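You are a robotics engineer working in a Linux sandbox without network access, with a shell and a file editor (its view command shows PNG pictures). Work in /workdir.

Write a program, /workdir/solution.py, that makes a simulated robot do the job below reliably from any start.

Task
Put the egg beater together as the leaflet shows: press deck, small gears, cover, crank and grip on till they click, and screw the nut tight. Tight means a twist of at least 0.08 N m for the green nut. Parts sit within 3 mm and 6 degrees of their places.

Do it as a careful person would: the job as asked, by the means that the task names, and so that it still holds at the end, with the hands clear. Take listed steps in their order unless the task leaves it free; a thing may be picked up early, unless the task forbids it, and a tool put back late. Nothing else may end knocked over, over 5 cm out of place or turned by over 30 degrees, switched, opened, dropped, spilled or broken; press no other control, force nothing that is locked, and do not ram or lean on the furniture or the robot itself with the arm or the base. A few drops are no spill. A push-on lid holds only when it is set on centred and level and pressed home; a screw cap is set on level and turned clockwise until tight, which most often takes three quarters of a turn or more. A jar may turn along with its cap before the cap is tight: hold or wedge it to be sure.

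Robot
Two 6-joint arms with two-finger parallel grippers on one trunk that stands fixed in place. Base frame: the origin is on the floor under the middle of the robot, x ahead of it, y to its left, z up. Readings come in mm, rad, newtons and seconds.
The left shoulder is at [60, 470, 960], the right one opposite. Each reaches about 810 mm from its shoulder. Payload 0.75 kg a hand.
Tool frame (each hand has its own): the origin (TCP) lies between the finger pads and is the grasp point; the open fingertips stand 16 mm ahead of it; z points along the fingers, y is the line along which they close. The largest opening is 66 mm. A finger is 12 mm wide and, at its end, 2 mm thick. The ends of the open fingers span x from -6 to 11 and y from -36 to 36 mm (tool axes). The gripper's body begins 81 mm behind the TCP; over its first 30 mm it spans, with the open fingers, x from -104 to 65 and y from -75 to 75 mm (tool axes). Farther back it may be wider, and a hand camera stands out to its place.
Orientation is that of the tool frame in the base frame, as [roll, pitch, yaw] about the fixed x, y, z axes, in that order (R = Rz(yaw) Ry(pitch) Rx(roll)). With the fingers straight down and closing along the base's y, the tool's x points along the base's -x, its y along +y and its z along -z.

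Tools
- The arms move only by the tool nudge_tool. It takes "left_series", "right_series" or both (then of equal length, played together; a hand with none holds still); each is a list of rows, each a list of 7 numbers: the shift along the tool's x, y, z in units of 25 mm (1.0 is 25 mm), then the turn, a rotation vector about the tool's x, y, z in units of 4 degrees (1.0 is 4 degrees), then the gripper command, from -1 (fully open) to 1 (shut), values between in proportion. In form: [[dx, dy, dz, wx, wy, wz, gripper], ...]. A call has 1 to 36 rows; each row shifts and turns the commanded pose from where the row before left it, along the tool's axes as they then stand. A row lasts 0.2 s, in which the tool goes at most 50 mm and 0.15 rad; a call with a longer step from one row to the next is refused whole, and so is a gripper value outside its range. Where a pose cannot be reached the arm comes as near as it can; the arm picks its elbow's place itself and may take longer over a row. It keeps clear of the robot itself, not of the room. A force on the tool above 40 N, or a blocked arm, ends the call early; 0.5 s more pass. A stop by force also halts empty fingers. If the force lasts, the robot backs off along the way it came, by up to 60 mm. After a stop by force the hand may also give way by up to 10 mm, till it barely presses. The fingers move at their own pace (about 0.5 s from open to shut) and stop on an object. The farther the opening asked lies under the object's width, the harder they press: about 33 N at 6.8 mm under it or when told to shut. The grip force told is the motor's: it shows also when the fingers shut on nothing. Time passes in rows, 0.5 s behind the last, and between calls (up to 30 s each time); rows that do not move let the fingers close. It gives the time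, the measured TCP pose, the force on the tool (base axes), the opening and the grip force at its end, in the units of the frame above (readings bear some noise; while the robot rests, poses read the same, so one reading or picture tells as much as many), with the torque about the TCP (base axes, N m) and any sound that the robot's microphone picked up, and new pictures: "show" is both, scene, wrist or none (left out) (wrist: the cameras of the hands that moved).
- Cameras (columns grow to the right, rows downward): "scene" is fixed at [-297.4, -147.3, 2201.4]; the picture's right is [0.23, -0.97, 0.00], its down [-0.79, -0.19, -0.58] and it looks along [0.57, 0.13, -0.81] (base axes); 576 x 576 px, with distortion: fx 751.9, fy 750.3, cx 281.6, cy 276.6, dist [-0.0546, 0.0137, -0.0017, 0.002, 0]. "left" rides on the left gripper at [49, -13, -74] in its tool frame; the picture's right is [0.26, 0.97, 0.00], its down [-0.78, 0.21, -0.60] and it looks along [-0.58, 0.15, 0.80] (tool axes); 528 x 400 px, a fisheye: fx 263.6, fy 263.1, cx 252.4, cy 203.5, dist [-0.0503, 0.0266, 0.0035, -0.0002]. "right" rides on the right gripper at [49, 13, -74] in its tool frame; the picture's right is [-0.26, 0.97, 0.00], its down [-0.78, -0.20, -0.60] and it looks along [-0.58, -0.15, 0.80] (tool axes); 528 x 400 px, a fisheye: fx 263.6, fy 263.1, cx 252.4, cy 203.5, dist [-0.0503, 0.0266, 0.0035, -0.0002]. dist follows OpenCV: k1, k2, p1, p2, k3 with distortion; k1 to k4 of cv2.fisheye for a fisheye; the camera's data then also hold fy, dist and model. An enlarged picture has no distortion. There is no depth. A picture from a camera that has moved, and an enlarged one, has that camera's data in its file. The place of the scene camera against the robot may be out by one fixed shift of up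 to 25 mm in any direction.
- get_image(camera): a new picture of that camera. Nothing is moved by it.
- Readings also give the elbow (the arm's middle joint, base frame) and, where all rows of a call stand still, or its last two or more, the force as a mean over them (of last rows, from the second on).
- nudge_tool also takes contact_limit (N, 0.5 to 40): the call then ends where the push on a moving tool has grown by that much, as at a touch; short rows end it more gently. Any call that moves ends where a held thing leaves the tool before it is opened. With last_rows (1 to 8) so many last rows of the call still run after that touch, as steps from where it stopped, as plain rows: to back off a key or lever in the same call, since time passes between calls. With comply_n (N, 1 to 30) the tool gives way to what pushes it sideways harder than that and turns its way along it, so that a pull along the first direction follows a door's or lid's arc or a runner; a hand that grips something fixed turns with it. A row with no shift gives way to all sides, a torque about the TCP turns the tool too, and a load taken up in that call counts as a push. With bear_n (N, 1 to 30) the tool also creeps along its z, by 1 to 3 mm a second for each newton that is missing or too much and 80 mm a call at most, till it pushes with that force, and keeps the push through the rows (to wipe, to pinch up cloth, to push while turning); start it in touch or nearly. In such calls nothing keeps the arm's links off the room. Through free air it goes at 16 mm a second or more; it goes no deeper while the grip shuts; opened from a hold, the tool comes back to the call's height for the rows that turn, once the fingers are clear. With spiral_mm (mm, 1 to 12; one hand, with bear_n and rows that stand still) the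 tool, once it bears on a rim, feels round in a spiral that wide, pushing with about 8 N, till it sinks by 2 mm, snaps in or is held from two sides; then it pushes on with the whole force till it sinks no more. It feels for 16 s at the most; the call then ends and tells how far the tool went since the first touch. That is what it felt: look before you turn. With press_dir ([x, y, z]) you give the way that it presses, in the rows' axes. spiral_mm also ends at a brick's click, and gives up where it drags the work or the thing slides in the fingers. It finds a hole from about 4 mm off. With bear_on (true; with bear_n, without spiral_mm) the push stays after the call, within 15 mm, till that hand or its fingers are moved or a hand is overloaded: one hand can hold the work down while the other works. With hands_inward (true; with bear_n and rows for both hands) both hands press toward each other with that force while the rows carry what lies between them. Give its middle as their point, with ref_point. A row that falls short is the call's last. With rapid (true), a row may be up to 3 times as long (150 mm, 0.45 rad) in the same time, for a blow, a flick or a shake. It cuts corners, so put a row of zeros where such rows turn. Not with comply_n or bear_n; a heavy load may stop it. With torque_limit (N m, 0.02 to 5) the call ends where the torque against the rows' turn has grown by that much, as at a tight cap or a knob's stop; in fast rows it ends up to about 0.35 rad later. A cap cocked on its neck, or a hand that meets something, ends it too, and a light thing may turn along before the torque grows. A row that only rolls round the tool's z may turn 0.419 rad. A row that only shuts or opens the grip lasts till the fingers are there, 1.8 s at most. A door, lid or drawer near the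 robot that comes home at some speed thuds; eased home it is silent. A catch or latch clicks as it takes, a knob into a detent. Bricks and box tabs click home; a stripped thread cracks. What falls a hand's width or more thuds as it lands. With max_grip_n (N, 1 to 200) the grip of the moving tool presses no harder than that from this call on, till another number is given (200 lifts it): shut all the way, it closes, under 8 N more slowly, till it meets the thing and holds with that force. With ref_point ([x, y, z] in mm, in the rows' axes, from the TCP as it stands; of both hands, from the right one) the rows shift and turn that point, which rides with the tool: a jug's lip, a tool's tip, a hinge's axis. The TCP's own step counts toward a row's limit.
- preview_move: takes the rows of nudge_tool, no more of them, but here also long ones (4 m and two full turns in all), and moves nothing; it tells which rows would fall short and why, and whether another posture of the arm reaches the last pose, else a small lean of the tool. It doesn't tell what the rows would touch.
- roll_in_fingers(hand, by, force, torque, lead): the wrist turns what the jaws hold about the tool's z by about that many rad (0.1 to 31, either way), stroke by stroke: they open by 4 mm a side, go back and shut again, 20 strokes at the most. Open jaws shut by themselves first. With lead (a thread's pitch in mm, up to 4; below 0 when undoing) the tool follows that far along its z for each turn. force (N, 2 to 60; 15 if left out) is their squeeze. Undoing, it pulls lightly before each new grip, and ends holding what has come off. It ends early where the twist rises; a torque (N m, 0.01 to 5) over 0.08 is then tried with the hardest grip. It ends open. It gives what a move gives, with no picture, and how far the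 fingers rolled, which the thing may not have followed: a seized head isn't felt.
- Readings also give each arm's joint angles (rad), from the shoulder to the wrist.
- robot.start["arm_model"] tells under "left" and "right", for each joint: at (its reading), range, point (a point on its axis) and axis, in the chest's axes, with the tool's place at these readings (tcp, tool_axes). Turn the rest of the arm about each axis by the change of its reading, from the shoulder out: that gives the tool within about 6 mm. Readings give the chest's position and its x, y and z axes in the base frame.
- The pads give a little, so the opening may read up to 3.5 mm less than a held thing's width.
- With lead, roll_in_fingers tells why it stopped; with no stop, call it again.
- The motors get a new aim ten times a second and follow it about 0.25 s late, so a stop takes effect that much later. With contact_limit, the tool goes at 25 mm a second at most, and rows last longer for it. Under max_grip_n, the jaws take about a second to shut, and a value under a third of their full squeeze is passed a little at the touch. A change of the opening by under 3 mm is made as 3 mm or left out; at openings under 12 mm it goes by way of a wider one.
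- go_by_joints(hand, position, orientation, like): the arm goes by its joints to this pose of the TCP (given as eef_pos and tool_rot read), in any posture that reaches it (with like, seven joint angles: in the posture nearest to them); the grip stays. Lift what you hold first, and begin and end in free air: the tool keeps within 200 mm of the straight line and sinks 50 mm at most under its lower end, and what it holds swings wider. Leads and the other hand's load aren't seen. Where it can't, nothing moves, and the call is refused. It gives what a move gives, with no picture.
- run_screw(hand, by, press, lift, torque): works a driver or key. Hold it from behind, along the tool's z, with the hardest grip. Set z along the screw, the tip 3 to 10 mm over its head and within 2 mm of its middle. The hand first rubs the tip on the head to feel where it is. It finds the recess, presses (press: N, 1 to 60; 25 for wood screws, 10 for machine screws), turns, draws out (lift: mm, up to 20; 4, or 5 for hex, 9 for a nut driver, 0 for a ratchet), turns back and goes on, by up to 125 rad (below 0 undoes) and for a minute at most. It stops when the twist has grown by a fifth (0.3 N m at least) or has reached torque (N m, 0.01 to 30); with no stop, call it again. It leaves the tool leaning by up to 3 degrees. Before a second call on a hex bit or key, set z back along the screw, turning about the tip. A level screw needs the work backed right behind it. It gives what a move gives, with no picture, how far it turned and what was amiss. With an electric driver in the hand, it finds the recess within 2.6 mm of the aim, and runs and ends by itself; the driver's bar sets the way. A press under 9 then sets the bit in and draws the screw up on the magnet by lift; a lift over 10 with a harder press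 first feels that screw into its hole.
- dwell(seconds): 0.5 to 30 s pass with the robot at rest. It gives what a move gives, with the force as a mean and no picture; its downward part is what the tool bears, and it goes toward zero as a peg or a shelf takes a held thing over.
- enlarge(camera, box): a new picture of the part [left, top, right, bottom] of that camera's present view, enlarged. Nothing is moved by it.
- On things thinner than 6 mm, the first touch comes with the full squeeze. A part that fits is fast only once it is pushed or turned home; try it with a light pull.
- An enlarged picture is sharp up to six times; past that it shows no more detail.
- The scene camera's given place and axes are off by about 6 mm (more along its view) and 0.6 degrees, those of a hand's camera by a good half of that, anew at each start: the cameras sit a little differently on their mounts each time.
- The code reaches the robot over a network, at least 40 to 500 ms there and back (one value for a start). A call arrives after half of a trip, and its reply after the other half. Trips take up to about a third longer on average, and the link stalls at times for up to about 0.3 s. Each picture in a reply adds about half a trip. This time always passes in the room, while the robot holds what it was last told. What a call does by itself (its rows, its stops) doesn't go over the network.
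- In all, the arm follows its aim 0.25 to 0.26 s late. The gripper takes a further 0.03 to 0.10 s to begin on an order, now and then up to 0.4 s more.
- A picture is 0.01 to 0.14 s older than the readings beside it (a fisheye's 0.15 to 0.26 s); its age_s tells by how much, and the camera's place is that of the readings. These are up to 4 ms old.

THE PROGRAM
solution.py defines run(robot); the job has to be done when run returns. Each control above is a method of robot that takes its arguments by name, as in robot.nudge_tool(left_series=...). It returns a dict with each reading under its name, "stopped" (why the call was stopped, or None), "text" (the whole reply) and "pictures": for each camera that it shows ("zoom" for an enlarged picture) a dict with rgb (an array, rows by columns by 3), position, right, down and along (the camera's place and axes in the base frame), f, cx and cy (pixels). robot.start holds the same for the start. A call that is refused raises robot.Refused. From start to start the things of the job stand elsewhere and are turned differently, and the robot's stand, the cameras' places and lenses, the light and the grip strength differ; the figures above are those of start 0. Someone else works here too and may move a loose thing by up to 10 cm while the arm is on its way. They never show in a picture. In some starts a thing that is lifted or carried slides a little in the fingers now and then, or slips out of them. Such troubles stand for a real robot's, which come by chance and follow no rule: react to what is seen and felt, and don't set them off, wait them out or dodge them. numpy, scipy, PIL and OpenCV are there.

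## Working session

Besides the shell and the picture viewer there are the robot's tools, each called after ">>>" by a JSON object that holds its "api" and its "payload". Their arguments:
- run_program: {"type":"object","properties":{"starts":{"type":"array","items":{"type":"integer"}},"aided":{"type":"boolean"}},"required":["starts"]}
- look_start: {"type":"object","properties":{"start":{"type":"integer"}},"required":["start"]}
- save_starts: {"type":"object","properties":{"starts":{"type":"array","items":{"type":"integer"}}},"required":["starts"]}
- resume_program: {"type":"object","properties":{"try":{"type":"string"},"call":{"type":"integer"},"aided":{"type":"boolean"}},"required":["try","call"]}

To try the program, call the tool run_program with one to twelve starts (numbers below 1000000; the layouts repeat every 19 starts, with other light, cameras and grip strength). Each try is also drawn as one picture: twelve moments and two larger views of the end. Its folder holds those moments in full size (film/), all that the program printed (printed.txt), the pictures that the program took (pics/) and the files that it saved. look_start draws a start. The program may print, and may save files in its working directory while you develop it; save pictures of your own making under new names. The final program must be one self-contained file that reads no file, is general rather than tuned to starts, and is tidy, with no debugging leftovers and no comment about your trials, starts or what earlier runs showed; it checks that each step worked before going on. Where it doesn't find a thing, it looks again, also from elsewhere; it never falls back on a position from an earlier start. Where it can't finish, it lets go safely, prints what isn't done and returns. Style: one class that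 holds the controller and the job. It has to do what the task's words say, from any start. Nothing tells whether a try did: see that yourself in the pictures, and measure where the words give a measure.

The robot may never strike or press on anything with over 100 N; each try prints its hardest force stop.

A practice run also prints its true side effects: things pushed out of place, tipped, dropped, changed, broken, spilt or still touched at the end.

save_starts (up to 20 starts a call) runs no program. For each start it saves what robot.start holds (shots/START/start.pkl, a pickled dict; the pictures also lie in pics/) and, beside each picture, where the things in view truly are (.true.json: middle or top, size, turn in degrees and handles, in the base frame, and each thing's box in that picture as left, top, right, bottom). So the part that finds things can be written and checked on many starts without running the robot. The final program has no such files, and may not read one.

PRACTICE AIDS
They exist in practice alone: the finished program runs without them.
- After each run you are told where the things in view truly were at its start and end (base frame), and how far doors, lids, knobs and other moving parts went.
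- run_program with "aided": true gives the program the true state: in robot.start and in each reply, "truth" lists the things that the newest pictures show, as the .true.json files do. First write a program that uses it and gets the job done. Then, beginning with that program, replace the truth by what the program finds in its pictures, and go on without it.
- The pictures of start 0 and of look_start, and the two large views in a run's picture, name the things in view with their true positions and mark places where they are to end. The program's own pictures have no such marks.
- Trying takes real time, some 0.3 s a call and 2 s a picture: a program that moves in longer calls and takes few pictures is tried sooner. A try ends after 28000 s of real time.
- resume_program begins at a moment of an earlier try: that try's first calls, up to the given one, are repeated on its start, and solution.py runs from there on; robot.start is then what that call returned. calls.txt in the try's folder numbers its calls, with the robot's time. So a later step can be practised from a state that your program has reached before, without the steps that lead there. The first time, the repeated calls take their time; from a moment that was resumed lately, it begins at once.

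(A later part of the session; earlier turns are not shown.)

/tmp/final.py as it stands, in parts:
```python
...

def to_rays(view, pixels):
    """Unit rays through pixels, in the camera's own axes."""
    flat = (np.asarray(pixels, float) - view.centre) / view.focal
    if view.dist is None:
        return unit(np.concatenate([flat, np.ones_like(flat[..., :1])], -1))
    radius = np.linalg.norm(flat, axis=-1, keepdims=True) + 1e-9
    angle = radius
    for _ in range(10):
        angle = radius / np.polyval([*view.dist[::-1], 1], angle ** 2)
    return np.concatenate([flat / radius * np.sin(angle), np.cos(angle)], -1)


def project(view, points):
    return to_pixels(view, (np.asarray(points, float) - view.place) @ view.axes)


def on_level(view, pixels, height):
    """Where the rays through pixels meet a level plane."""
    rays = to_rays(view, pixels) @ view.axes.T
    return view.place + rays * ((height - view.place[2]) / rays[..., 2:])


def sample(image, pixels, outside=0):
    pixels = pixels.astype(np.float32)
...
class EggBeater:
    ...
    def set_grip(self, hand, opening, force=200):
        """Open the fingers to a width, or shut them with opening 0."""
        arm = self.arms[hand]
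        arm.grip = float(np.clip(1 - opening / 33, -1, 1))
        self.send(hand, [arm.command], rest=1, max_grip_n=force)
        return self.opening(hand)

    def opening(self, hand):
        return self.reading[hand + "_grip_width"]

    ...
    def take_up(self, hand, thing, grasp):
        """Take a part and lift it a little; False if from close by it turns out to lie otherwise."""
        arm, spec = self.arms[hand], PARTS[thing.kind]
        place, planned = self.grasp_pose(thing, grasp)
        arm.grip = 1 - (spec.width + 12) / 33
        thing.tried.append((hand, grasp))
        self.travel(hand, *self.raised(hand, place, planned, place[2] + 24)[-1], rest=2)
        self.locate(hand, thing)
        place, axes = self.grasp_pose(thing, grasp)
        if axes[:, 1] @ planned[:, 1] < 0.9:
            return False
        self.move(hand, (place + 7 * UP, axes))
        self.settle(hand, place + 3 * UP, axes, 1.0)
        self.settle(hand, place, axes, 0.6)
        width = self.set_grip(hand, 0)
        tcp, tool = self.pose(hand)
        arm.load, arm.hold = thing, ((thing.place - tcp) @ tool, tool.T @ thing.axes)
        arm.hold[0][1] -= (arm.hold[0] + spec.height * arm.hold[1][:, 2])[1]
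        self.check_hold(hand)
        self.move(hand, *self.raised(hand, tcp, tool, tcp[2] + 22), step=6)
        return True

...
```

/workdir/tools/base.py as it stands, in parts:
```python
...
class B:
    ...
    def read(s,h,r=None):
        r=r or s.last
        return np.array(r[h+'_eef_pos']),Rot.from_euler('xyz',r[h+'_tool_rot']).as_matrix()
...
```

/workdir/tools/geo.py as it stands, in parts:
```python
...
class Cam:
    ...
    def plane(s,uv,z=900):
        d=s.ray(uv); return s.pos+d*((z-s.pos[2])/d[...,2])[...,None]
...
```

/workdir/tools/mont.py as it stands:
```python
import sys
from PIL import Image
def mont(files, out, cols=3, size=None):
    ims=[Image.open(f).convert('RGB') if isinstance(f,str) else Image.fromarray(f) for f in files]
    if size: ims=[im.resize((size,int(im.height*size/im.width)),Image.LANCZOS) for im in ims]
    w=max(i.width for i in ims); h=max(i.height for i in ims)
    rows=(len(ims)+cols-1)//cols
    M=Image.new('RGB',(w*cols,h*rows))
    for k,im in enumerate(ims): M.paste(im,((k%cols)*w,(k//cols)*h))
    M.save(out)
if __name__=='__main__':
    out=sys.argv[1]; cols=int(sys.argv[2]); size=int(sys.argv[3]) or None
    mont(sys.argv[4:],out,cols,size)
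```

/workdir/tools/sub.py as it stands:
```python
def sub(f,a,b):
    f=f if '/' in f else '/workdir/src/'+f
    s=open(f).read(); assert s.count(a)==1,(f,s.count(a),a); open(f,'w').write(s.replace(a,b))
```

```bash
cd /workdir; cat src/f_job.py; cat tools/devjob.py tools/dropjob.py tools/off.py
```

```text
    # ---- The job ----

    def seats(self, thing, site):
        """The poses that a part may have on its site."""
        spec, spins = PARTS[thing.kind], SPINS
        if thing.kind == "deck":
            spins = bearing(site[0].axes[:, 0]) - bearing(thing.axes[:, 0]) + np.array([0, np.pi])
        goals = self.goals(thing, self.spot(site, spec.seat), spins, spec.entry - spec.seat)
        if thing.kind == "crank":
            nearer = min(HANDS, key=lambda hand: np.linalg.norm(site[0].place - self.arms[hand].shoulder))
            aside = -100 * DEG if nearer == "left" else 100 * DEG
            for goal in goals:
                goal.merit = -(wrap(bearing(goal.axes[:, 0]) - aside) / (20 * DEG)) ** 2
        return goals

    def fetch(self, thing, site):
        """Take a part, unless it is in hand, and bring it over its site; the hand that holds it."""
        for hand, arm in self.arms.items():
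            if arm.load is thing:
                self.bring(hand, site, arm.goal.axes)
                return hand
        if not among(thing, self.things):
            raise Trouble(f"the {thing.kind} is not seen")
        for _ in range(5):
            way = self.plan(thing, lambda thing: self.seats(thing, site))
            print("PLAN", thing.kind, way.hand, np.round(np.array(way.grasp) / DEG), way.goal.rise, round(way.ease, 1))
            self.arms[way.hand].goal = way.goal
            if self.take_up(way.hand, thing, way.grasp):
                if way.goal.rise:
                    return self.fetch(thing, site)
                self.put_down(way.hand, way.goal)
        raise Trouble(f"the {thing.kind} cannot be taken the right way round")

    def note_home(self, thing, site):
        """Count a part to the beater, and stop looking for edges that are now hidden or may have turned."""
        if site[0].kind in ("whisk", "crank"):
            self.centre(site[0])
        thing.place = self.spot(site, PARTS[thing.kind].seat)
        thing.axes = righting(thing.axes[:, 2]) @ thing.axes
        if thing.kind == "deck":
            for other in self.built:
                other.floor = 97 - PARTS[other.kind].seat
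        if thing.kind in ("drive", "gear"):
            thing.floor = 9
        if not among(thing, self.built):
            self.built.append(thing)

    def put_on(self, thing, site):
        """Fetch a part, set it on its site, let it go and make sure that it is home."""
        if among(thing, self.built):
            return
        spec = PARTS[thing.kind]
        hand = self.fetch(thing, site)
        self.set_on(hand, site)
        self.let_go(hand)
        try:
            self.sight(hand, thing, site, 3)
            offset = thing.place - self.spot(site, spec.seat)
            print("home?", np.round(offset, 1))
            if np.linalg.norm(offset * [0.45, 0.45, 1]) > 2.5 or thing.axes[2, 2] < np.cos(5 * DEG):
                raise Trouble(f"the {thing.kind} is not home")
            self.note_home(thing, site)
        finally:
            if spec.clicks:
                self.note_home(thing, site)
        self.trace_done(thing)

    def persist(self, step, *arguments):
        """Do a step; if it goes wrong, look at everything anew, each time from elsewhere, and try again."""
        for attempt in range(6):
            try:
                if attempt:
                    self.take_stock(self.survey(attempt - 1))
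                return step(*arguments)
            except Trouble as trouble:
                print(f"{trouble}; looking again")
                self.trace_trouble()
                last = trouble
        raise last

    def put_both_on(self, things, sites):
        """Set two like parts on their sites, each on the one that suits it better."""
        def worth(order):
            return sum(max(self.choose(thing, self.seats(thing, site)).ease, -20)
                       for thing, site in zip(order, sites))
        for thing, site in zip(max(things, things[::-1], key=worth), sites):
            self.persist(self.put_on, thing, site)

    def get_ready(self):
        """Calibrate both arms and find the parts."""
        for hand in HANDS:
            self.synchronise(hand, self.joints(hand) - self.lags(hand, self.joints(hand))[0])
        for attempt in range(4):
            try:
                views = self.survey(attempt)
                self.calibrate(views)
                self.trace_survey(views)
                return self.take_stock(views)
            except Trouble as trouble:
                print(f"{trouble}; looking again")
                last = trouble
        raise last

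    def assemble(self):
        (jar,), (deck,), (crank,), whisks = map(self.every, ("jar", "deck", "crank", "whisk"))
        pins = [(jar, x) for x in SIDES]
        pins.sort(key=lambda pin: -np.linalg.norm(self.spot(pin, 0) - self.arms["left"].shoulder))
        self.put_both_on(whisks, pins)
        self.persist(self.put_on, deck, (jar, 0))
        for whisk in whisks:
            self.centre(whisk)
        self.persist(self.put_on, *self.every("drive"), (deck, 0))
        self.put_both_on(self.every("gear"), [(whisk, 0) for whisk in whisks])
        self.persist(self.put_on, *self.every("cover"), (deck, 0))
        self.persist(self.put_on, crank, (deck, 0))
        self.persist(self.put_on, *self.every("grip"), (crank, 50))
        self.persist(self.put_on, *self.every("nut"), (deck, 0))
        self.persist(self.tighten, *self.every("nut"), (deck, 0))

    def wind_up(self):
        """Put down whatever is still held, and draw both hands clear."""
        for hand, arm in self.arms.items():
            try:
                if arm.load is not None:
                    self.put_away(hand)
                self.park(hand)
            except Trouble as trouble:
                print(f"While clearing up, {trouble}.")

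    def work(self):
        try:
            self.get_ready()
            self.assemble()
            print("The egg beater is together and its nut is tight.")
        except Trouble as trouble:
            missing = [thing.kind for thing in self.parts if thing.kind != "rack" and not among(thing, self.built)]
            print(f"Given up, as {trouble}. Not put on: {', '.join(missing) or 'nothing'}. The nut is not tight.")
        self.wind_up()

    def trace_done(self, *_):
        pass

    trace_trouble = trace_survey = trace_shared = trace_done
from dev import *; from job import *
from PIL import Image
import copy,traceback
NAMES=dict(drive='drive gear',gear='small gear',grip='crank grip',nut='green nut',cover='gear cover',crank='crank arm',deck='gear deck',whisk='beater whisk',jar='beating jar',rack='whisk rack')
class Dev(EggBeater):
    """dev helpers: keep views, checkpoint state for resume"""
    def __init__(s,robot):
        s.calls=0; s.kept=[]; s.raw=robot; s.log=[]; s.nshow=0; outer=s
        class W:
            start=robot.start; Refused=getattr(robot,'Refused',Exception)
            def __getattr__(w,n):
                def f(**k):
                    outer.calls+=1; r=getattr(robot,n)(**k)
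                    if 'truth' in r: outer.note_truth(r['truth'])
                    return r
                return f
        s.truth={}
        if robot.start.get('clock',1)==0: super().__init__(W())
        else: s.robot=W()
        if 'truth' in robot.start: s.note_truth(robot.start['truth'])
    def note_truth(s,T):
        for n in {t['name'] for t in T}:
            new=[t for t in T if t['name']==n]
            if n in('small gear','beater whisk') and len(new)==1 and len(s.truth.get(n,[]))==2:
                old=s.truth[n]; k=int(np.argmin([np.linalg.norm(np.subtract(o['centre'],new[0]['centre'])) for o in old])); old[k]=new[0]
            else: s.truth[n]=new
    def make_view(s,hand,reply):
        v=super().make_view(hand,reply); (p,)=reply['pictures'].values(); v.given=(p['position'],np.c_[p['right'],p['down'],p['along']],*s.read_pose(hand))
        return v
    def take(s,r):
        n=len(s.sounds); super().take(r)
        for x in s.sounds[n:]: print('   SOUND',s.calls,x)
        if getattr(s,'verbose',0): print('     TEXT',[l for l in r['text'].splitlines() if not l.startswith(('left_','right_','chest','clock'))])
        if r['stopped']: print('   STOPPED',s.calls,r['stopped'])
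        for h in HANDS:
            a=s.arms[h]
            if a.command is not None: s.log.append((s.calls,h,s.joints(h),a.command.copy(),np.r_[r[h+'_wrist_force'],r[h+'_wrist_torque']]))
    def from_truth(s):
        s.things=[]
        for kind,n in NAMES.items():
            for t in s.truth[n]:
                c=np.array(t['centre']); yaw=t['yaw']*DEG
                R=turn([0,0,yaw]); p=np.array([c[0],c[1],t['foot_top_z'][0]])
                if kind=='crank': p-=23*R[:,0]
                if kind=='grip': R=turn([0,0,yaw-100*DEG])@turn([0,87*DEG,0]); p=c-15*R[:,2]
                s.things.append(part(kind,p,R))
        s.built=s.things[:0]+[s.get('jar')]; d=s.get('deck').place
        s.area=Record(back=max(t.place[0]+SHAPES[t.kind].bulk[-1][1] for t in s.things)+10,left=d[1]+.4*d[0]+140,front=min(t.place[0] for t in s.things)-50)
    def get(s,kind,k=0): return [t for t in getattr(s,'parts',s.things) if t.kind==kind][k]
    def keep(s,tag,v):
        v.tag=tag; v.tool=s.pose(v.hand); s.kept.append(v); Image.fromarray(v.rgb).save(f'k{len(s.kept)-1:03d}_{tag}.png'); return v
    def show(s,tag,views,things,found):
        name=f's{s.nshow:03d}_{tag}_{things[0].kind}'; s.nshow+=1
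        print(f'[{s.calls}]',name,fmt(things[0].place),'tilt',fmt(things[0].axes[:2,2]/DEG),'yaw',round(bearing(things[0].axes[:,0])/DEG,1),'found',' '.join('%d/%d'%tuple(x) for x in np.reshape(found,(-1,2))))
        if not views: return
        mont([overlay(v,things,s.things,k=1.5) for v in views],name+'.jpg',len(views))
        pickle.dump(dict(views=[Record(**{k:x for k,x in vars(v).items() if k!='gradients'}) for v in views],things=s.things,shown=things,built=s.built,arms=s.arms),open(name+'.pkl','wb'))
    def trace(s,tag,hand,place,axes,push=0):
        a=s.arms[hand]; pt=a.hold[0] if a.load is not None else np.zeros(3); d,w=s.miss(hand,place,axes,pt)
        print(f'  {tag}{s.calls}',fmt(-d),'r',fmt(-w/DEG),'P%.0f'%push,'F',fmt(s.reading[hand+'_wrist_force'],0))
    def dump(s): pickle.dump(dict(views=s.kept,arms=s.arms,truth=s.truth,log=s.log),open('kept.pkl','wb'))
    def checkpoint(s,name):
        print('CHECKPOINT',name,'call',s.calls)
        pickle.dump({k:v for k,v in vars(s).items() if k not in('robot','raw','kept','log')},open(f'cp_{name}.pkl','wb'))
    def restore(s,path):
        vars(s).update(pickle.load(open(path,'rb')))
        for h,a in s.arms.items():
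            if a.play[0,1]>1.2*DEG: a.play=PLAY.copy()
            if not hasattr(a,'joints'):
                n=int(path.split('_start')[1].split('/')[0]); st=pickle.load(open(f'/workdir/shots/{n}/start.pkl','rb')); r=s.reading; s.reading=st; m=s.make_arm(h).mount; s.reading=r
                a.errors[12:15]+=a.mount[0]-m[0]; a.errors[15:18]+=turn_of(a.mount[1]@m[1].T); a.mount=m
        for t in s.things: vars(t).setdefault('covered',False)
        if getattr(s,'raw',None) is not None and 'left_joint angles' in s.raw.start: s.reading=s.raw.start
        n=len(s.sounds); EggBeater.take(s,s.reading); del s.sounds[n:]
def fmt(v,n=1): return ' '.join(f'{x:.{n}f}' for x in v)
def ball(c,r): return np.asarray(c,float)+r*np.r_[np.eye(3),-np.eye(3)]
def overlay(v,things,scene=None,k=2,flip=True):
    im=cv2.resize(v.rgb,None,fx=k,fy=k,interpolation=cv2.INTER_CUBIC)
    for i,t in enumerate(things):
        pts,px,n=visible_edges(v,t,scene or things)
        for p in px: cv2.circle(im,tuple(int(x) for x in np.round(((p+.5)*k-.5)*8)),7,(0,255,255) if i==0 else (255,0,255),-1,cv2.LINE_AA,3)
    return np.ascontiguousarray(im[::-1,::-1]) if flip and v.hand!='scene' else im
from mont import mont
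def say_truth(j,*kinds):
    for k in kinds:
        for t in j.truth[NAMES[k]]: print('   TRUE',k,t['centre'],t['foot_top_z'],t['yaw'])
def _done(s,t):
    print('DONE',t.kind,'clock',s.reading['clock'],'calls',s.calls); say_truth(s,t.kind,'jar')
Dev.trace_done=_done
def _trouble(s):
    print('TROUBLE at call',s.calls,'clock',s.reading['clock']); s.ntrouble=getattr(s,'ntrouble',0)+1
    if s.ntrouble>5: raise RuntimeError('too many troubles')
def _survey(s,views):
    pickle.dump(dict(views=views,arms=s.arms,truth=s.truth),open(f'survey{s.calls}.pkl','wb'))
Dev.trace_trouble=_trouble; Dev.trace_survey=_survey
def say_truth(j,*kinds):
    for k in kinds:
        for t in j.truth.get(NAMES[k],[]): print('   TRUE',k,t['centre'],t['foot_top_z'],t['yaw'])

def _twist(s,h,hold,nut):
    tcp,tool=s.pose(h); F=np.array(s.reading[h+'_wrist_force']); p=tcp+tool@hold; tz=s.reading[h+'_wrist_torque'][2]+np.cross(tcp-p,F)[2]/1000
    print(f'    tw{s.calls} hand {bearing(tool[:,2])/DEG:.0f} w {s.opening(h)} Tz {tz:.2f} F {fmt(F,0)} p {fmt(p)} tilt {fmt([np.arccos(-tool[2,2])/DEG,tool[2,1]/DEG])}')
def _stroke(s,h,nut,height):
    t=''
    if s.truth:
        T=lambda k:s.truth[NAMES[k]][0]
        yaw=T('nut')['yaw']-T('jar')['yaw']; last=getattr(s,'last',None); went=0 if last is None else (last-yaw+60)%360-60; s.last=yaw; s.total=getattr(s,'total',0)+went
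        t=f"TRUE went {went:.0f} total {s.total:.0f} z {T('nut')['foot_top_z'][0]:.0f} jar {fmt(T('jar')['centre'][:2],0)} yaw {T('jar')['yaw']:.0f} tilt {T('jar')['tilt']} crank {T('crank')['yaw']:.0f}"
    print(f'STROKE [{s.calls}] t {s.reading["clock"]:.0f} height {height:.2f} at {fmt(nut.place[:2])}',t)
Dev.trace_twist=_twist; Dev.trace_stroke=_stroke
_stock=Dev.take_stock
def _take_stock(s,views):
    if s.things: _survey(s,views)
    _stock(s,views)
Dev.take_stock=_take_stock
def dev_run(robot):
    out=sys.stdout; sys.stdout=open('log.txt','w',buffering=1); j=Dev(robot)
    try: j.work(); say_truth(j,*NAMES)
    except Exception: traceback.print_exc(file=sys.stdout)
    finally: j.dump(); sys.stdout.flush(); sys.stdout=out

Dev.trace_shared=lambda s,n,m: print('calibrated: shared',n,'all',len(np.concatenate(m)),'median %.2f'%np.median(np.concatenate(m)))

def _twist(s,h,miss,tz):
    a=s.arms[h]
    print(f'    tw{s.calls} w {s.opening(h)} Tz {tz:.2f} F {fmt(s.reading[h+"_wrist_force"],0)} miss {fmt(miss[:3])} | {fmt(miss[3:]/DEG)} trim {fmt((a.joints-a.command)/DEG)}')
Dev.trace_twist=_twist
"""dev experiment: let parts go in mid-carry to see how they land"""
from devjob import *
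class Dropper(Dev):
    rng=np.random.default_rng(); todo=[]
    def follow(s,hand,path,rest=0):
        a=s.arms[hand]
        if a.load is not None and among(a.load,s.todo) and len(path)>5 and getattr(s,'travelling',0):
            s.todo=[t for t in s.todo if t is not a.load]
            cmds=s.lead(hand,path); k=int(s.rng.integers(1,max(2,int(len(cmds)*s.late))))
            rows=s.rows(hand,cmds[:k]); a.grip=float(1-(s.opening(hand)+5)/33); rows+=s.rows(hand,(cmds[k:]+cmds[-1:]*3)[:3])
            p=s.true_forward(hand,path[min(k+1,len(path)-1)]); print('LETGO',a.load.kind,'row',k,'of',len(cmds),'at',fmt(p[0]+p[1]@a.hold[0],0))
            for i in range(0,len(rows),36): s.take(s.robot.nudge_tool(**{hand+'_series':rows[i:i+36]}))
            s.set_grip(hand,0); s.check_hold(hand); raise Trouble('still held')
        super().follow(hand,path,rest)
    def travel(s,*a,**k):
        s.travelling=1
        try: super().travel(*a,**k)
        finally: s.travelling=0
    late=0.9
    def trace_trouble(s): print('TROUBLE at call',s.calls,'clock',s.reading['clock'])
def tell(j,kind):
    for t in j.truth[NAMES[kind]]: print('   LANDED',kind,{k:v for k,v in t.items() if k in('centre','foot_top_z','yaw','tilt','on')})
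def drop_all(robot):
    out=sys.stdout; sys.stdout=open('log.txt','w',buffering=1); j=Dropper(robot)
    try:
        j.get_ready(); jar=j.every('jar')[0]
        order=[t for t in j.parts if t.kind in('drive','gear','nut','crank','grip','cover')]; j.rng.shuffle(order)
        for t in order:
            j.todo=[t]
            try:
                for _ in range(2):
                    way=j.plan(t,lambda t:j.seats(t,(jar,0))); j.arms[way.hand].goal=way.goal
                    if j.take_up(way.hand,t,way.grasp): break
                spec=PARTS[t.kind]; j.travel(way.hand,*j.carry_pose(way.hand,way.goal.place+way.goal.rise*UP+20*UP*(way.goal.rise==0),way.goal.axes))
            except Trouble as e: print(e)
            for h in HANDS:
                if j.arms[h].load is not None: j.put_away(h)
            j.park(way.hand); j.robot.get_image(camera='scene'); tell(j,t.kind)
        j.take_stock(j.survey(0)); j.robot.get_image(camera='scene'); _s=j.trace_survey
        print('FOUND',[(t.kind,fmt(t.place,0),round(np.arccos(t.axes[2,2])/DEG)) for t in j.things])
    except Exception: traceback.print_exc(file=sys.stdout)
    finally: j.dump(); sys.stdout.flush(); sys.stdout=out
import sys; sys.path.insert(0,'/workdir/tools')
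from devjob import *
def restore(run,n,shot=None,survey=None):
    """offline controller from a survey pkl (and the state of a later shot)"""
    d=f'/workdir/runs/{run}_start{n}/'
    st=pickle.load(open(f'/workdir/shots/{n%19}/start.pkl','rb'))
    j=EggBeater(Record(start=st))
    k=pickle.load(open(survey and d+survey or sorted(glob.glob(d+'survey*.pkl'))[0],'rb')); j.arms=k['arms']; j.take_stock(k['views']); j.views=k['views']; j.truth=k['truth']
    if shot:
        s=pickle.load(open(glob.glob(d+shot+'*.pkl')[0],'rb')); j.arms=s['arms']; j.things=s['things']; j.built=s['built']; j.parts=list(j.things); j.views=s['views']
        for h,_,o in s['views'][0].arms: j.reading[h+'_grip_width']=o
    return j
```

```bash
cd /workdir; export OMP_NUM_THREADS=1; grep -l on_level tools/*.py; python3 - <<'E'
import sys; sys.path.insert(0,'tools')
from sub import sub
old='''def on_level(view, pixels, height):
    """Where the rays through pixels meet a level plane."""
    rays = to_rays(view, pixels) @ view.axes.T
    return view.place + rays * ((height - view.place[2]) / rays[..., 2:])


'''
sub('a_head.py',old,'')
s=open('src/a_head.py').read()
i=s.index('def to_rays'); j=s.index('def project')
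rays=s[i:j]
open('src/a_head.py','w').write(s[:i]+s[j:])
open('tools/devjob.py','a').write('\n'+rays+old)
sub('e_hand.py','''        width = self.set_grip(hand, 0)
        print(f"took the {thing.kind}: {width:.1f} wide")
''','''        self.set_grip(hand, 0)
        print(f"took the {thing.kind}: {self.opening(hand):.1f} wide")
''')
E
grep -n to_rays src/*.py; python3 tools/dev.py; python3 tools/final.py; cp solution.py /workdir/tools/final_v1.py; python3 -c "import solution"
```

```text
tools/job.py
unused local search score
lines 1789 long []
```

>>> {"api": "run_program", "payload": {"starts": [41,43,45,46,50,53]}}

```text
start 41: the program ran to its end; ended at 1391 s after 884 calls; force stops 0; side effects: none; picture: runs/026_start41/film.png
truly, at the start (base frame, mm): beating jar middle [447.0, 36.0, 946.0], turned 94.0 degrees; beater whisk middle [301.0, 263.0, 968.0], turned -81.0 degrees; beater whisk middle [313.0, 188.0, 968.0], turned -81.0 degrees; drive gear middle [338.0, -313.0, 923.0], turned 174.0 degrees; gear deck middle [433.0, 198.0, 936.0], turned -89.0 degrees; small gear middle [475.0, -356.0, 909.0], turned 21.0 degrees; small gear middle [318.0, -218.0, 909.0], turned 79.0 degrees; gear cover middle [433.0, -180.0, 916.0], turned -28.0 degrees; crank arm middle [299.0, 1.0, 913.0], turned -180.0 degrees; crank grip middle [309.0, -71.0, 910.0], turned -156.0 degrees; green nut middle [398.0, -286.0, 908.0], turned -70.0 degrees; whisk rack middle [307.0, 226.0, 914.0], turned -81.0 degrees; oven mode dial middle [219.0, -30.0, 796.0], turned to 0.0 degrees (shut 0.0, open 270.0); oven temperature dial middle [219.0, -370.0, 796.0], turned to 0.0 degrees (shut 0.0, open 260.0)
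truly, at the end (base frame, mm): beating jar middle [444.0, 37.0, 946.0], turned 93.0 degrees; beater whisk middle [445.0, 7.0, 963.0], turned -91.0 degrees; beater whisk middle [442.0, 67.0, 963.0], turned -79.0 degrees; drive gear middle [444.0, 37.0, 1021.0], turned -156.0 degrees; gear deck middle [444.0, 37.0, 1020.0], turned -86.0 degrees; small gear middle [445.0, 7.0, 1007.0], turned 45.0 degrees; small gear middle [442.0, 67.0, 1007.0], turned 103.0 degrees; gear cover middle [444.0, 37.0, 1015.0], turned -9.0 degrees; crank arm middle [438.0, 15.0, 1046.0], turned -104.0 degrees; crank grip middle [431.0, -13.0, 1056.0], turned -105.0 degrees; green nut middle [444.0, 37.0, 1053.0], turned -36.0 degrees; whisk rack middle [308.0, 228.0, 914.0], turned -81.0 degrees; leaflet middle [492.0, 479.0, 1033.0], turned -23.0 degrees; oven temperature dial middle [219.0, -370.0, 796.0], turned to 0.0 degrees (shut 0.0, open 260.0)
truly, parts that move: oven mode dial turns from 0 (shut) to 270 (open) degrees: 0 at the start, 0 to 0 on the way, 0 at the end; oven temperature dial turns from 0 (shut) to 260 (open) degrees: 0 at the start, 0 to 0 on the way, 0 at the end; back left burner knob turns from 0 (shut) to 180 (open) degrees: 0 at the start, 0 to 0 on the way, 0 at the end; front left burner knob turns from 0 (shut) to 180 (open) degrees: 0 at the start, 0 to 0 on the way, 0 at the end; oven door turns from 0 (shut) to 88 (open) degrees: -0 at the start, -0 to -0 on the way, -0 at the end
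The egg beater is together and its nut is tight.

start 43: the program ran to its end; ended at 998 s after 711 calls; force stops 0; side effects: none; picture: runs/026_start43/film.png
truly, at the start (base frame, mm): beating jar middle [468.0, 81.0, 946.0], turned -163.0 degrees; beater whisk middle [296.0, 358.0, 968.0], turned -69.0 degrees; beater whisk middle [323.0, 287.0, 968.0], turned -69.0 degrees; drive gear middle [371.0, -268.0, 923.0], turned 130.0 degrees; gear deck middle [447.0, 277.0, 936.0], turned -97.0 degrees; small gear middle [472.0, -199.0, 909.0], turned 43.0 degrees; small gear middle [384.0, -206.0, 909.0], turned 44.0 degrees; gear cover middle [442.0, -105.0, 916.0], turned -111.0 degrees; crank arm middle [329.0, -52.0, 913.0], turned -114.0 degrees; crank grip middle [293.0, -178.0, 910.0], turned 149.0 degrees; green nut middle [301.0, 165.0, 908.0], turned -176.0 degrees; whisk rack middle [309.0, 322.0, 914.0], turned -69.0 degrees; back left burner knob middle [598.0, -492.0, 917.0], turned to 0.0 degrees (shut 0.0, open 180.0); oven mode dial middle [219.0, 70.0, 796.0], turned to 0.0 degrees (shut 0.0, open 270.0); oven temperature dial middle [219.0, -270.0, 796.0], turned to 0.0 degrees (shut 0.0, open 260.0); leaflet middle [494.0, 575.0, 1033.0], turned -22.0 degrees
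truly, at the end (base frame, mm): beating jar middle [468.0, 83.0, 946.0], turned -161.0 degrees; beater whisk middle [496.0, 93.0, 963.0], turned -78.0 degrees; beater whisk middle [440.0, 73.0, 963.0], turned -93.0 degrees; drive gear middle [371.0, -268.0, 923.0], turned 130.0 degrees; gear deck middle [435.0, 351.0, 936.0], turned -35.0 degrees; small gear middle [472.0, -199.0, 909.0], turned 43.0 degrees; small gear middle [384.0, -206.0, 909.0], turned 44.0 degrees; gear cover middle [442.0, -105.0, 916.0], turned -111.0 degrees; crank arm middle [329.0, -52.0, 913.0], turned -114.0 degrees; crank grip middle [293.0, -178.0, 910.0], turned 149.0 degrees; green nut middle [301.0, 165.0, 908.0], turned -176.0 degrees; whisk rack middle [310.0, 324.0, 914.0], turned -68.0 degrees; oven temperature dial middle [219.0, -270.0, 796.0], turned to 0.0 degrees (shut 0.0, open 260.0); leaflet middle [494.0, 575.0, 1033.0], turned -22.0 degrees; back left burner knob middle [598.0, -492.0, 917.0], turned to 0.0 degrees (shut 0.0, open 180.0)
truly, parts that move: back left burner knob turns from 0 (shut) to 180 (open) degrees: 0 at the start, 0 to 0 on the way, 0 at the end; oven mode dial turns from 0 (shut) to 270 (open) degrees: 0 at the start, 0 to 0 on the way, 0 at the end; oven temperature dial turns from 0 (shut) to 260 (open) degrees: 0 at the start, 0 to 0 on the way, 0 at the end; front left burner knob turns from 0 (shut) to 180 (open) degrees: 0 at the start, 0 to 0 on the way, 0 at the end; back middle burner knob turns from 0 (shut) to 180 (open) degrees: 0 at the start, 0 to 0 on the way, 0 at the end
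the deck is not in the left hand; looking again
the deck does not go home; looking again
the deck does not go home; looking again
the jar is not seen; looking again
the deck does not go home; looking again
the left hand cannot reach [ 467.   93. 1069.]; looking again
Given up, as the left hand cannot reach [ 467.   93. 1069.]. Not put on: deck, cover, crank, drive, gear, gear, nut, grip. The nut is not tight.

start 45: the program ran to its end; ended at 1451 s after 981 calls; force stops 0; side effects: none; picture: runs/026_start45/film.png
truly, at the start (base frame, mm): beating jar middle [441.0, 91.0, 946.0], turned -173.0 degrees; beater whisk middle [313.0, 312.0, 968.0], turned -90.0 degrees; beater whisk middle [313.0, 236.0, 968.0], turned -90.0 degrees; drive gear middle [341.0, -50.0, 923.0], turned 3.0 degrees; gear deck middle [436.0, 247.0, 936.0], turned -91.0 degrees; small gear middle [400.0, -267.0, 909.0], turned 136.0 degrees; small gear middle [459.0, -249.0, 909.0], turned 158.0 degrees; gear cover middle [455.0, -103.0, 916.0], turned -48.0 degrees; crank arm middle [305.0, 153.0, 913.0], turned 80.0 degrees; crank grip middle [336.0, -326.0, 910.0], turned -56.0 degrees; green nut middle [312.0, -162.0, 908.0], turned 136.0 degrees; whisk rack middle [313.0, 274.0, 914.0], turned -90.0 degrees; oven mode dial middle [219.0, 20.0, 796.0], turned to 0.0 degrees (shut 0.0, open 270.0); leaflet middle [480.0, 525.0, 1033.0], turned -23.0 degrees; oven temperature dial middle [219.0, -320.0, 796.0], turned to 0.0 degrees (shut 0.0, open 260.0); front left burner cap middle [675.0, 190.0, 924.0], turned -90.0 degrees
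truly, at the end (base frame, mm): beating jar middle [436.0, 94.0, 946.0], turned -173.0 degrees; beater whisk middle [465.0, 97.0, 963.0], turned -101.0 degrees; beater whisk middle [406.0, 90.0, 963.0], turned -98.0 degrees; drive gear middle [435.0, 94.0, 1021.0], turned 26.0 degrees; gear deck middle [436.0, 94.0, 1020.0], turned -174.0 degrees; small gear middle [406.0, 90.0, 1007.0], turned 148.0 degrees; small gear middle [465.0, 97.0, 1007.0], turned -139.0 degrees; gear cover middle [436.0, 94.0, 1015.0], turned -28.0 degrees; crank arm middle [434.0, 70.0, 1046.0], turned -93.0 degrees; crank grip middle [432.0, 41.0, 1056.0], turned -103.0 degrees; green nut middle [436.0, 94.0, 1053.0], turned 176.0 degrees; whisk rack middle [315.0, 272.0, 914.0], turned -90.0 degrees; leaflet middle [480.0, 525.0, 1033.0], turned -23.0 degrees; oven temperature dial middle [219.0, -320.0, 796.0], turned to 0.0 degrees (shut 0.0, open 260.0); back left burner knob middle [598.0, -542.0, 917.0], turned to 0.0 degrees (shut 0.0, open 180.0)
truly, parts that move: oven mode dial turns from 0 (shut) to 270 (open) degrees: 0 at the start, 0 to 0 on the way, 0 at the end; oven temperature dial turns from 0 (shut) to 260 (open) degrees: 0 at the start, 0 to 0 on the way, 0 at the end; back left burner knob turns from 0 (shut) to 180 (open) degrees: 0 at the start, 0 to 0 on the way, 0 at the end; front left burner knob turns from 0 (shut) to 180 (open) degrees: 0 at the start, 0 to 0 on the way, 0 at the end; oven door turns from 0 (shut) to 88 (open) degrees: -0 at the start, -0 to -0 on the way, -0 at the end
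The egg beater is together and its nut is tight.

start 46: the program ran to its end; ended at 1014 s after 692 calls; force stops 0; side effects: eb pinion1 is still touched; picture: runs/026_start46/film.png
truly, at the start (base frame, mm): beating jar middle [399.0, 4.0, 946.0], turned -85.0 degrees; beater whisk middle [300.0, 258.0, 968.0], turned -90.0 degrees; beater whisk middle [300.0, 182.0, 968.0], turned -90.0 degrees; drive gear middle [283.0, 100.0, 923.0], turned 6.0 degrees; gear deck middle [417.0, 214.0, 936.0], turned -91.0 degrees; small gear middle [289.0, -361.0, 909.0], turned -179.0 degrees; small gear middle [262.0, -177.0, 909.0], turned -30.0 degrees; gear cover middle [453.0, -385.0, 916.0], turned -157.0 degrees; crank arm middle [334.0, -143.0, 913.0], turned -20.0 degrees; crank grip middle [435.0, -210.0, 910.0], turned -33.0 degrees; green nut middle [317.0, -283.0, 908.0], turned 25.0 degrees; whisk rack middle [300.0, 220.0, 914.0], turned -90.0 degrees; oven mode dial middle [219.0, -30.0, 796.0], turned to 0.0 degrees (shut 0.0, open 270.0); oven temperature dial middle [219.0, -370.0, 796.0], turned to 0.0 degrees (shut 0.0, open 260.0); front middle burner cap middle [675.0, -150.0, 924.0], turned -90.0 degrees
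truly, at the end (base frame, mm): beating jar middle [399.0, 4.0, 946.0], turned -85.0 degrees; beater whisk middle [402.0, -26.0, 963.0], turned -109.0 degrees; beater whisk middle [396.0, 34.0, 963.0], turned -91.0 degrees; drive gear middle [399.0, 4.0, 1021.0], turned -1.0 degrees; gear deck middle [399.0, 4.0, 1020.0], turned -85.0 degrees; small gear middle [396.0, 34.0, 1007.0], turned 104.0 degrees; small gear middle [164.0, 381.0, 842.0], turned 73.0 degrees; gear cover middle [453.0, -385.0, 916.0], turned -157.0 degrees; crank arm middle [334.0, -143.0, 913.0], turned -20.0 degrees; crank grip middle [435.0, -210.0, 910.0], turned -33.0 degrees; green nut middle [317.0, -283.0, 908.0], turned 25.0 degrees; whisk rack middle [301.0, 221.0, 914.0], turned -90.0 degrees; leaflet middle [498.0, 474.0, 1033.0], turned -23.0 degrees; oven temperature dial middle [219.0, -370.0, 796.0], turned to 0.0 degrees (shut 0.0, open 260.0)
truly, parts that move: oven mode dial turns from 0 (shut) to 270 (open) degrees: 0 at the start, 0 to 0 on the way, 0 at the end; oven temperature dial turns from 0 (shut) to 260 (open) degrees: 0 at the start, 0 to 0 on the way, 0 at the end; back left burner knob turns from 0 (shut) to 180 (open) degrees: 0 at the start, 0 to 0 on the way, 0 at the end; front left burner knob turns from 0 (shut) to 180 (open) degrees: 0 at the start, 0 to 0 on the way, 0 at the end; oven door turns from 0 (shut) to 88 (open) degrees: -0 at the start, -0 to -0 on the way, -0 at the end
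the gear is not in the left hand; looking again
the gear is not seen; looking again
the gear is not seen; looking again
the gear is not seen; looking again
the gear is not seen; looking again
the gear is not seen; looking again
the gear is not seen; looking again
Given up, as the gear is not seen. Not put on: cover, crank, gear, nut, grip. The nut is not tight.

start 50: the program ran to its end; ended at 1516 s after 961 calls; force stops 0; side effects: none; picture: runs/026_start50/film.png
truly, at the start (base frame, mm): beating jar middle [386.0, -7.0, 946.0], turned -116.0 degrees; beater whisk middle [275.0, 255.0, 968.0], turned -87.0 degrees; beater whisk middle [279.0, 179.0, 968.0], turned -87.0 degrees; drive gear middle [273.0, -316.0, 923.0], turned 58.0 degrees; gear deck middle [424.0, 194.0, 936.0], turned 6.0 degrees; small gear middle [310.0, -198.0, 909.0], turned 113.0 degrees; small gear middle [390.0, -277.0, 909.0], turned 13.0 degrees; gear cover middle [461.0, -180.0, 916.0], turned 84.0 degrees; crank arm middle [239.0, -60.0, 913.0], turned 111.0 degrees; crank grip middle [510.0, -353.0, 910.0], turned -20.0 degrees; green nut middle [397.0, -337.0, 908.0], turned 3.0 degrees; whisk rack middle [277.0, 217.0, 914.0], turned -87.0 degrees; oven mode dial middle [219.0, -30.0, 796.0], turned to 0.0 degrees (shut 0.0, open 270.0); oven temperature dial middle [219.0, -370.0, 796.0], turned to 0.0 degrees (shut 0.0, open 260.0)
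truly, at the end (base frame, mm): beating jar middle [385.0, -17.0, 946.0], turned -128.0 degrees; beater whisk middle [367.0, -41.0, 963.0], turned -119.0 degrees; beater whisk middle [404.0, 6.0, 963.0], turned -98.0 degrees; gear deck middle [385.0, -17.0, 1020.0], turned 51.0 degrees; small gear middle [367.0, -41.0, 1007.0], turned 34.0 degrees; gear cover middle [385.0, -17.0, 1015.0], turned 72.0 degrees; crank arm middle [384.0, 6.0, 1046.0], turned 91.0 degrees; crank grip middle [384.0, 35.0, 1056.0], turned -158.0 degrees; green nut middle [385.0, -17.0, 1053.0], turned 12.0 degrees; whisk rack middle [278.0, 218.0, 914.0], turned -88.0 degrees; leaflet middle [492.0, 474.0, 1033.0], turned -22.0 degrees; oven temperature dial middle [219.0, -370.0, 796.0], turned to 0.0 degrees (shut 0.0, open 260.0)
truly, parts that move: oven mode dial turns from 0 (shut) to 270 (open) degrees: 0 at the start, 0 to 0 on the way, 0 at the end; oven temperature dial turns from 0 (shut) to 260 (open) degrees: 0 at the start, 0 to 0 on the way, 0 at the end; back left burner knob turns from 0 (shut) to 180 (open) degrees: 0 at the start, 0 to 0 on the way, 0 at the end; front left burner knob turns from 0 (shut) to 180 (open) degrees: 0 at the start, 0 to 0 on the way, 0 at the end; oven door turns from 0 (shut) to 88 (open) degrees: -0 at the start, -0 to -0 on the way, -0 at the end
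The egg beater is together and its nut is tight.

start 53: the program ran to its end; ended at 1730 s after 1297 calls; force stops 0; side effects: none; picture: runs/026_start53/film.png
truly, at the start (base frame, mm): beating jar middle [520.0, 54.0, 946.0], turned 97.0 degrees; beater whisk middle [363.0, 307.0, 968.0], turned -105.0 degrees; beater whisk middle [343.0, 233.0, 968.0], turned -105.0 degrees; drive gear middle [407.0, 51.0, 923.0], turned 25.0 degrees; gear deck middle [500.0, 241.0, 936.0], turned -92.0 degrees; small gear middle [445.0, -262.0, 909.0], turned -165.0 degrees; small gear middle [489.0, -204.0, 909.0], turned -53.0 degrees; gear cover middle [382.0, -113.0, 916.0], turned 178.0 degrees; crank arm middle [389.0, 140.0, 913.0], turned -108.0 degrees; crank grip middle [565.0, -270.0, 910.0], turned -11.0 degrees; green nut middle [393.0, -265.0, 908.0], turned -40.0 degrees; whisk rack middle [353.0, 270.0, 914.0], turned -105.0 degrees; oven mode dial middle [269.0, 20.0, 796.0], turned to 0.0 degrees (shut 0.0, open 270.0); oven temperature dial middle [269.0, -320.0, 796.0], turned to 0.0 degrees (shut 0.0, open 260.0)
truly, at the end (base frame, mm): beating jar middle [519.0, 61.0, 946.0], turned 97.0 degrees; beater whisk middle [522.0, 31.0, 963.0], turned -116.0 degrees; gear deck middle [519.0, 61.0, 1020.0], turned -85.0 degrees; gear cover middle [519.0, 61.0, 1015.0], turned -165.0 degrees; crank arm middle [511.0, 39.0, 1046.0], turned -111.0 degrees; crank grip middle [501.0, 11.0, 1056.0], turned -110.0 degrees; green nut middle [519.0, 61.0, 1053.0], turned -29.0 degrees; whisk rack middle [354.0, 274.0, 914.0], turned -104.0 degrees; oven temperature dial middle [269.0, -320.0, 796.0], turned to 0.0 degrees (shut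 0.0, open 260.0); leaflet middle [542.0, 524.0, 1033.0], turned -22.0 degrees
truly, parts that move: oven mode dial turns from 0 (shut) to 270 (open) degrees: 0 at the start, 0 to 0 on the way, 0 at the end; oven temperature dial turns from 0 (shut) to 260 (open) degrees: 0 at the start, 0 to 0 on the way, 0 at the end; back left burner knob turns from 0 (shut) to 180 (open) degrees: 0 at the start, 0 to 0 on the way, 0 at the end; front left burner knob turns from 0 (shut) to 180 (open) degrees: 0 at the start, 0 to 0 on the way, 0 at the end; oven door turns from 0 (shut) to 88 (open) degrees: -0 at the start, -0 to -0 on the way, -0 at the end
the deck is not where it was; looking again
the nut is not where it should be; looking again
The egg beater is together and its nut is tight.
```

View /workdir/runs/026_start43/film.png

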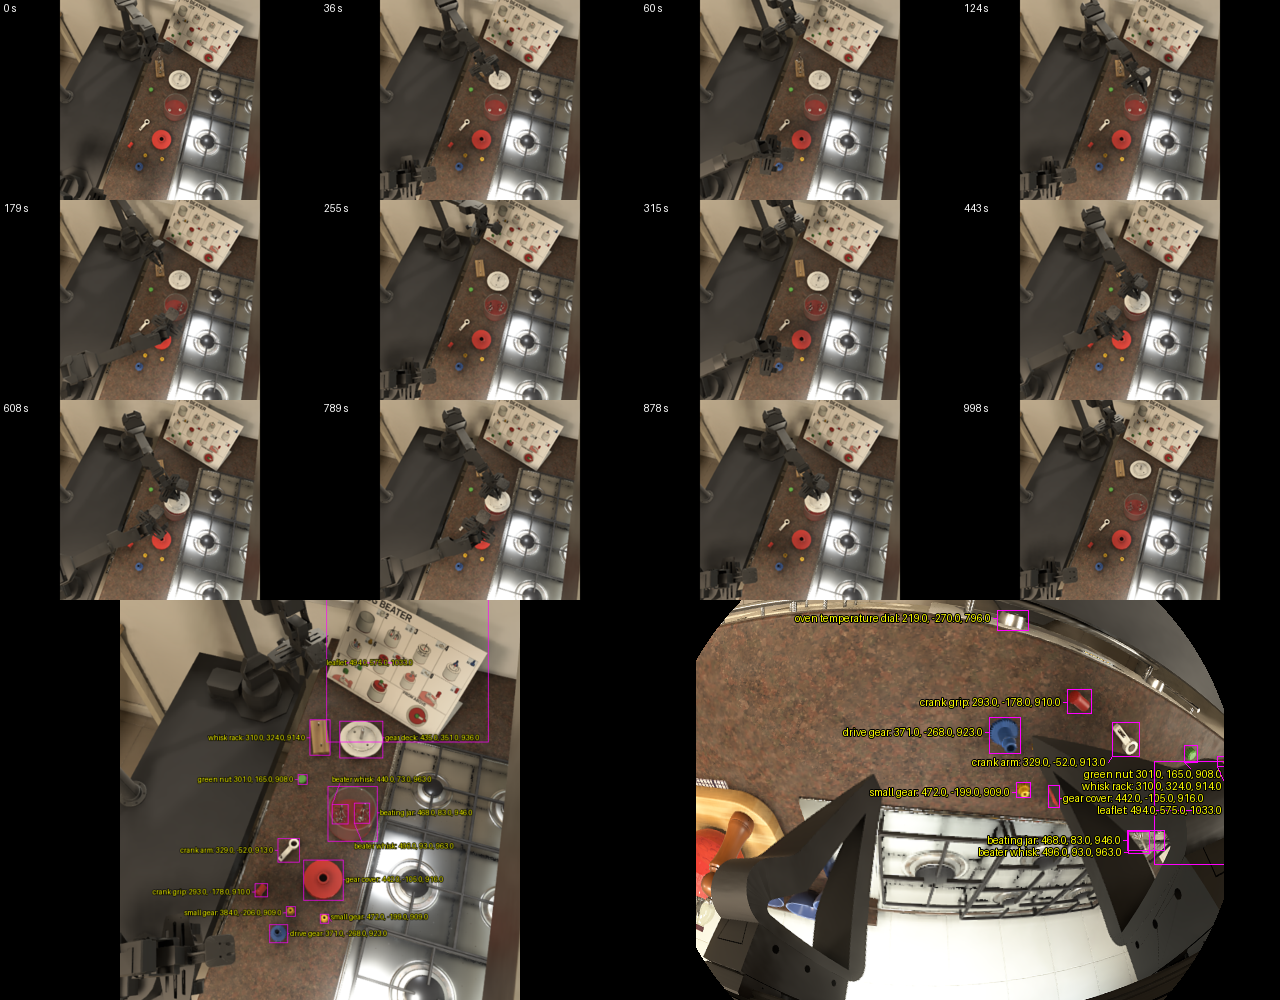

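View /workdir/runs/026_start46/film.png

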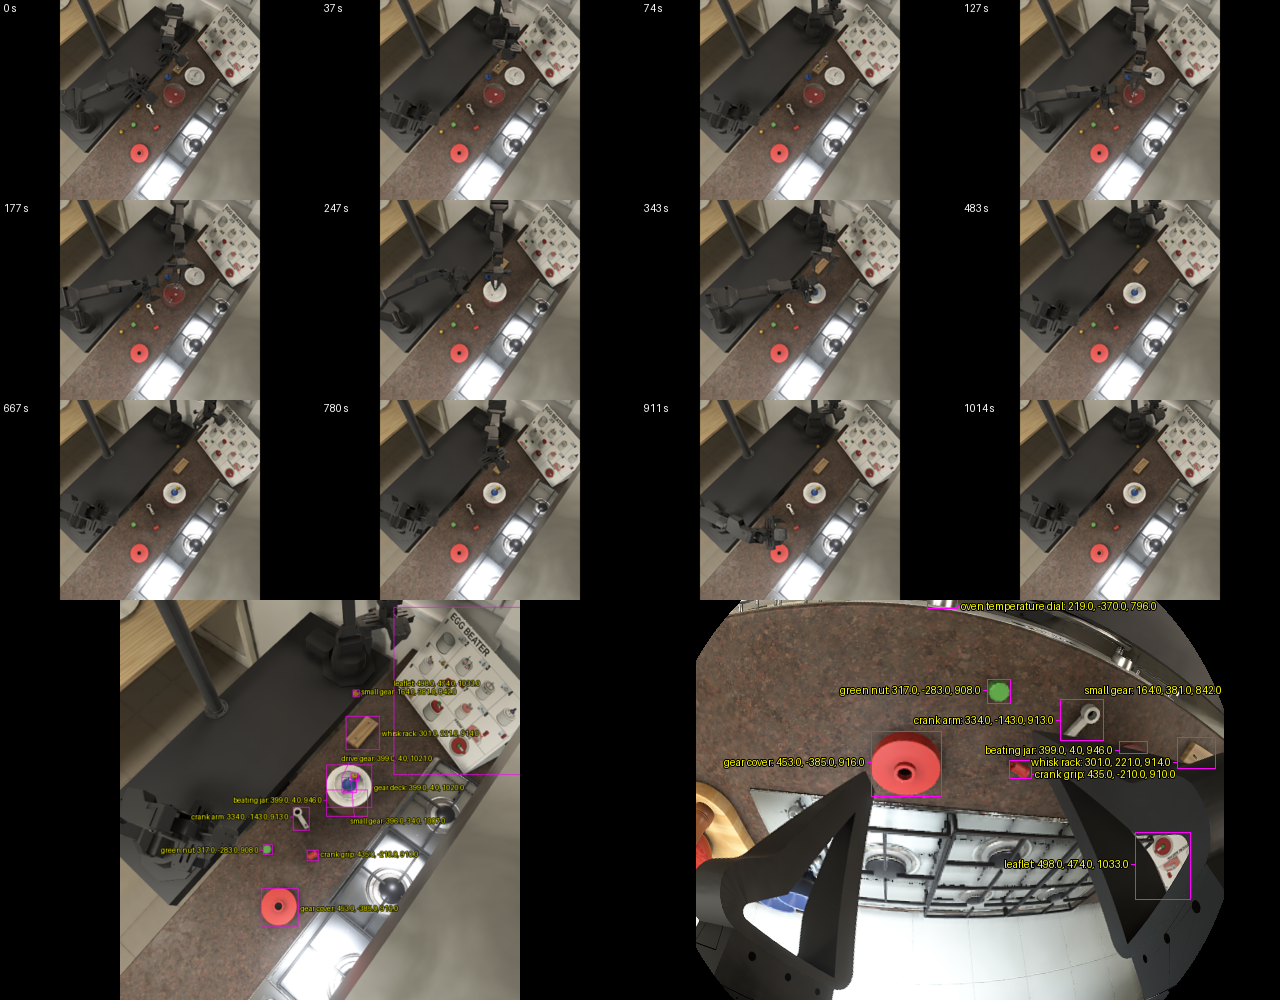

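```bash
cd /workdir/runs/026_start43; ls | head; ls pics | head -100 | tr '\n' ' '; head -c 1500 calls.txt; grep -n -i 'heard\|left the\|slip\|stopped' calls.txt | head
```

```text
calls.txt
film
film.png
pics
printed.txt
solution.py
000_left.json 000_left.png 000_right.json 000_right.png 000_scene.json 000_scene.png 008_left.json 008_left.png 012_left.json 012_left.png 016_left.json 016_left.png 019_left.json 019_left.png 023_left.json 023_left.png 027_left.json 027_left.png 031_left.json 031_left.png 034_left.json 034_left.png 039_right.json 039_right.png 043_right.json 043_right.png 047_right.json 047_right.png 051_right.json 051_right.png 054_right.json 054_right.png 058_right.json 058_right.png 062_right.json 062_right.png 069_zoom.json 069_zoom.png 084_zoom.json 084_zoom.png 085_zoom.json 085_zoom.png 089_zoom.json 089_zoom.png 090_zoom.json 090_zoom.png 112_zoom.json 112_zoom.png 113_zoom.json 113_zoom.png 118_zoom.json 118_zoom.png 136_zoom.json 136_zoom.png 137_zoom.json 137_zoom.png 141_zoom.json 141_zoom.png 142_zoom.json 142_zoom.png 161_zoom.json 161_zoom.png 162_zoom.json 162_zoom.png 167_zoom.json 167_zoom.png 181_left.json 181_left.png 186_left.json 186_left.png 190_left.json 190_left.png 195_left.json 195_left.png 199_left.json 199_left.png 203_left.json 203_left.png 208_left.json 208_left.png 212_left.json 212_left.png 218_right.json 218_right.png 222_right.json 222_right.png 226_right.json 226_right.png 231_right.json 231_right.png 235_right.json 235_right.png 239_right.json 239_right.png 244_right.json 244_right.png 250_zoom.json 250_zoom.png 263_zoom.json 263_zoom.png 1 0.9 s go_by_joints
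2 1.9 s go_by_joints
3 3.9 s nudge_tool
4 6.6 s nudge_tool
5 9.0 s nudge_tool
6 10.6 s nudge_tool
7 10.9 s get_image
8 12.9 s nudge_tool
9 14.5 s nudge_tool
10 14.7 s get_image
11 16.5 s nudge_tool
12 18.1 s nudge_tool
13 18.4 s get_image
14 20.5 s nudge_tool
15 22.1 s nudge_tool
16 22.4 s get_image
17 25.4 s nudge_tool
18 27.0 s nudge_tool
19 27.2 s get_image
20 30.4 s nudge_tool
21 32.0 s nudge_tool
22 32.3 s get_image
23 34.2 s nudge_tool
24 35.8 s nudge_tool
25 36.0 s get_image
26 38.4 s nudge_tool
27 40.0 s nudge_tool
28 40.2 s get_image
29 42.8 s nudge_tool
30 44.8 s nudge_tool
31 46.4 s nudge_tool
32 46.7 s get_image
33 48.9 s nudge_tool
34 50.5 s nudge_tool
35 50.7 s get_image
36 53.9 s nudge_tool
37 55.5 s nudge_tool
38 55.8 s get_image
39 58.1 s nudge_tool
40 59.7 s nudge_tool
41 60.0 s get_image
42 62.9 s nudge_tool
43 64.5 s nudge_tool
44 64.8 s get_image
45 67.3 s nudge_tool
46 68.9 s nudge_tool
47 69.2 s get_image
48 72.0 s nudge_tool
49 73.5 s nudge_tool
50 73.8 s get_image
51 77.2 s nudge_tool
52 110.4 s nudge_tool
53 111.4 s go_by_joints
54 112.8 s nudge_tool
55 113.1 s enlarge
56 114.8 s nudge_tool
57 115.8 s nudge_tool
58 116.7 s nudge_tool
59 118.1 s nudge_tool
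60 119.7 s nudge_tool
61 124.4 s nudge_tool
62 125.4 s go_by_joints
63 126.4 s nudge_tool
64 131.2 s nudge_tool
65 132.1 s go_by_joints
66 133.1 s nudge_tool
67 133.4 s enlarge
68 133.8 s enlarge
69 137.1 s nudge_tool
70 138.1 s nudge_tool
71 138.4 s enlarge
72 138.8 s enlarge
7
```

```bash
cd /workdir/runs/026_start43; ls pics/*zoom.png | sed 's/pics.//;s/_zoom.png//' | tr '\n' ' '; cd /workdir; python3 tools/mont.py v/a.jpg 4 320 $(ls runs/026_start43/pics/*zoom.png | sed -n 15,26p); cd runs/026_start46;echo; ls pics/*zoom.png | sed 's/pics.//;s/_zoom.png//' | tr '\n' ' '
```

```text
069 084 085 089 090 112 113 118 136 137 141 142 161 162 167 250 263 264 267 268 280 281 284 285 301 302 305 306 319 320 326 327 339 340 347 348 399 400 408 409 423 424 426 427 442 443 446 447 462 463 466 467 482 483 485 486 571 572 575 576 590 591 598 599 614 615 622 623 637 638 645 646 661 662 668 669 723 724 730 731 747 748 
068 083 084 091 092 109 110 115 130 131 141 142 163 164 168 183 184 188 189 220 221 228 241 242 248 249 285 286 293 381 395 396 400 401 424 425 
```

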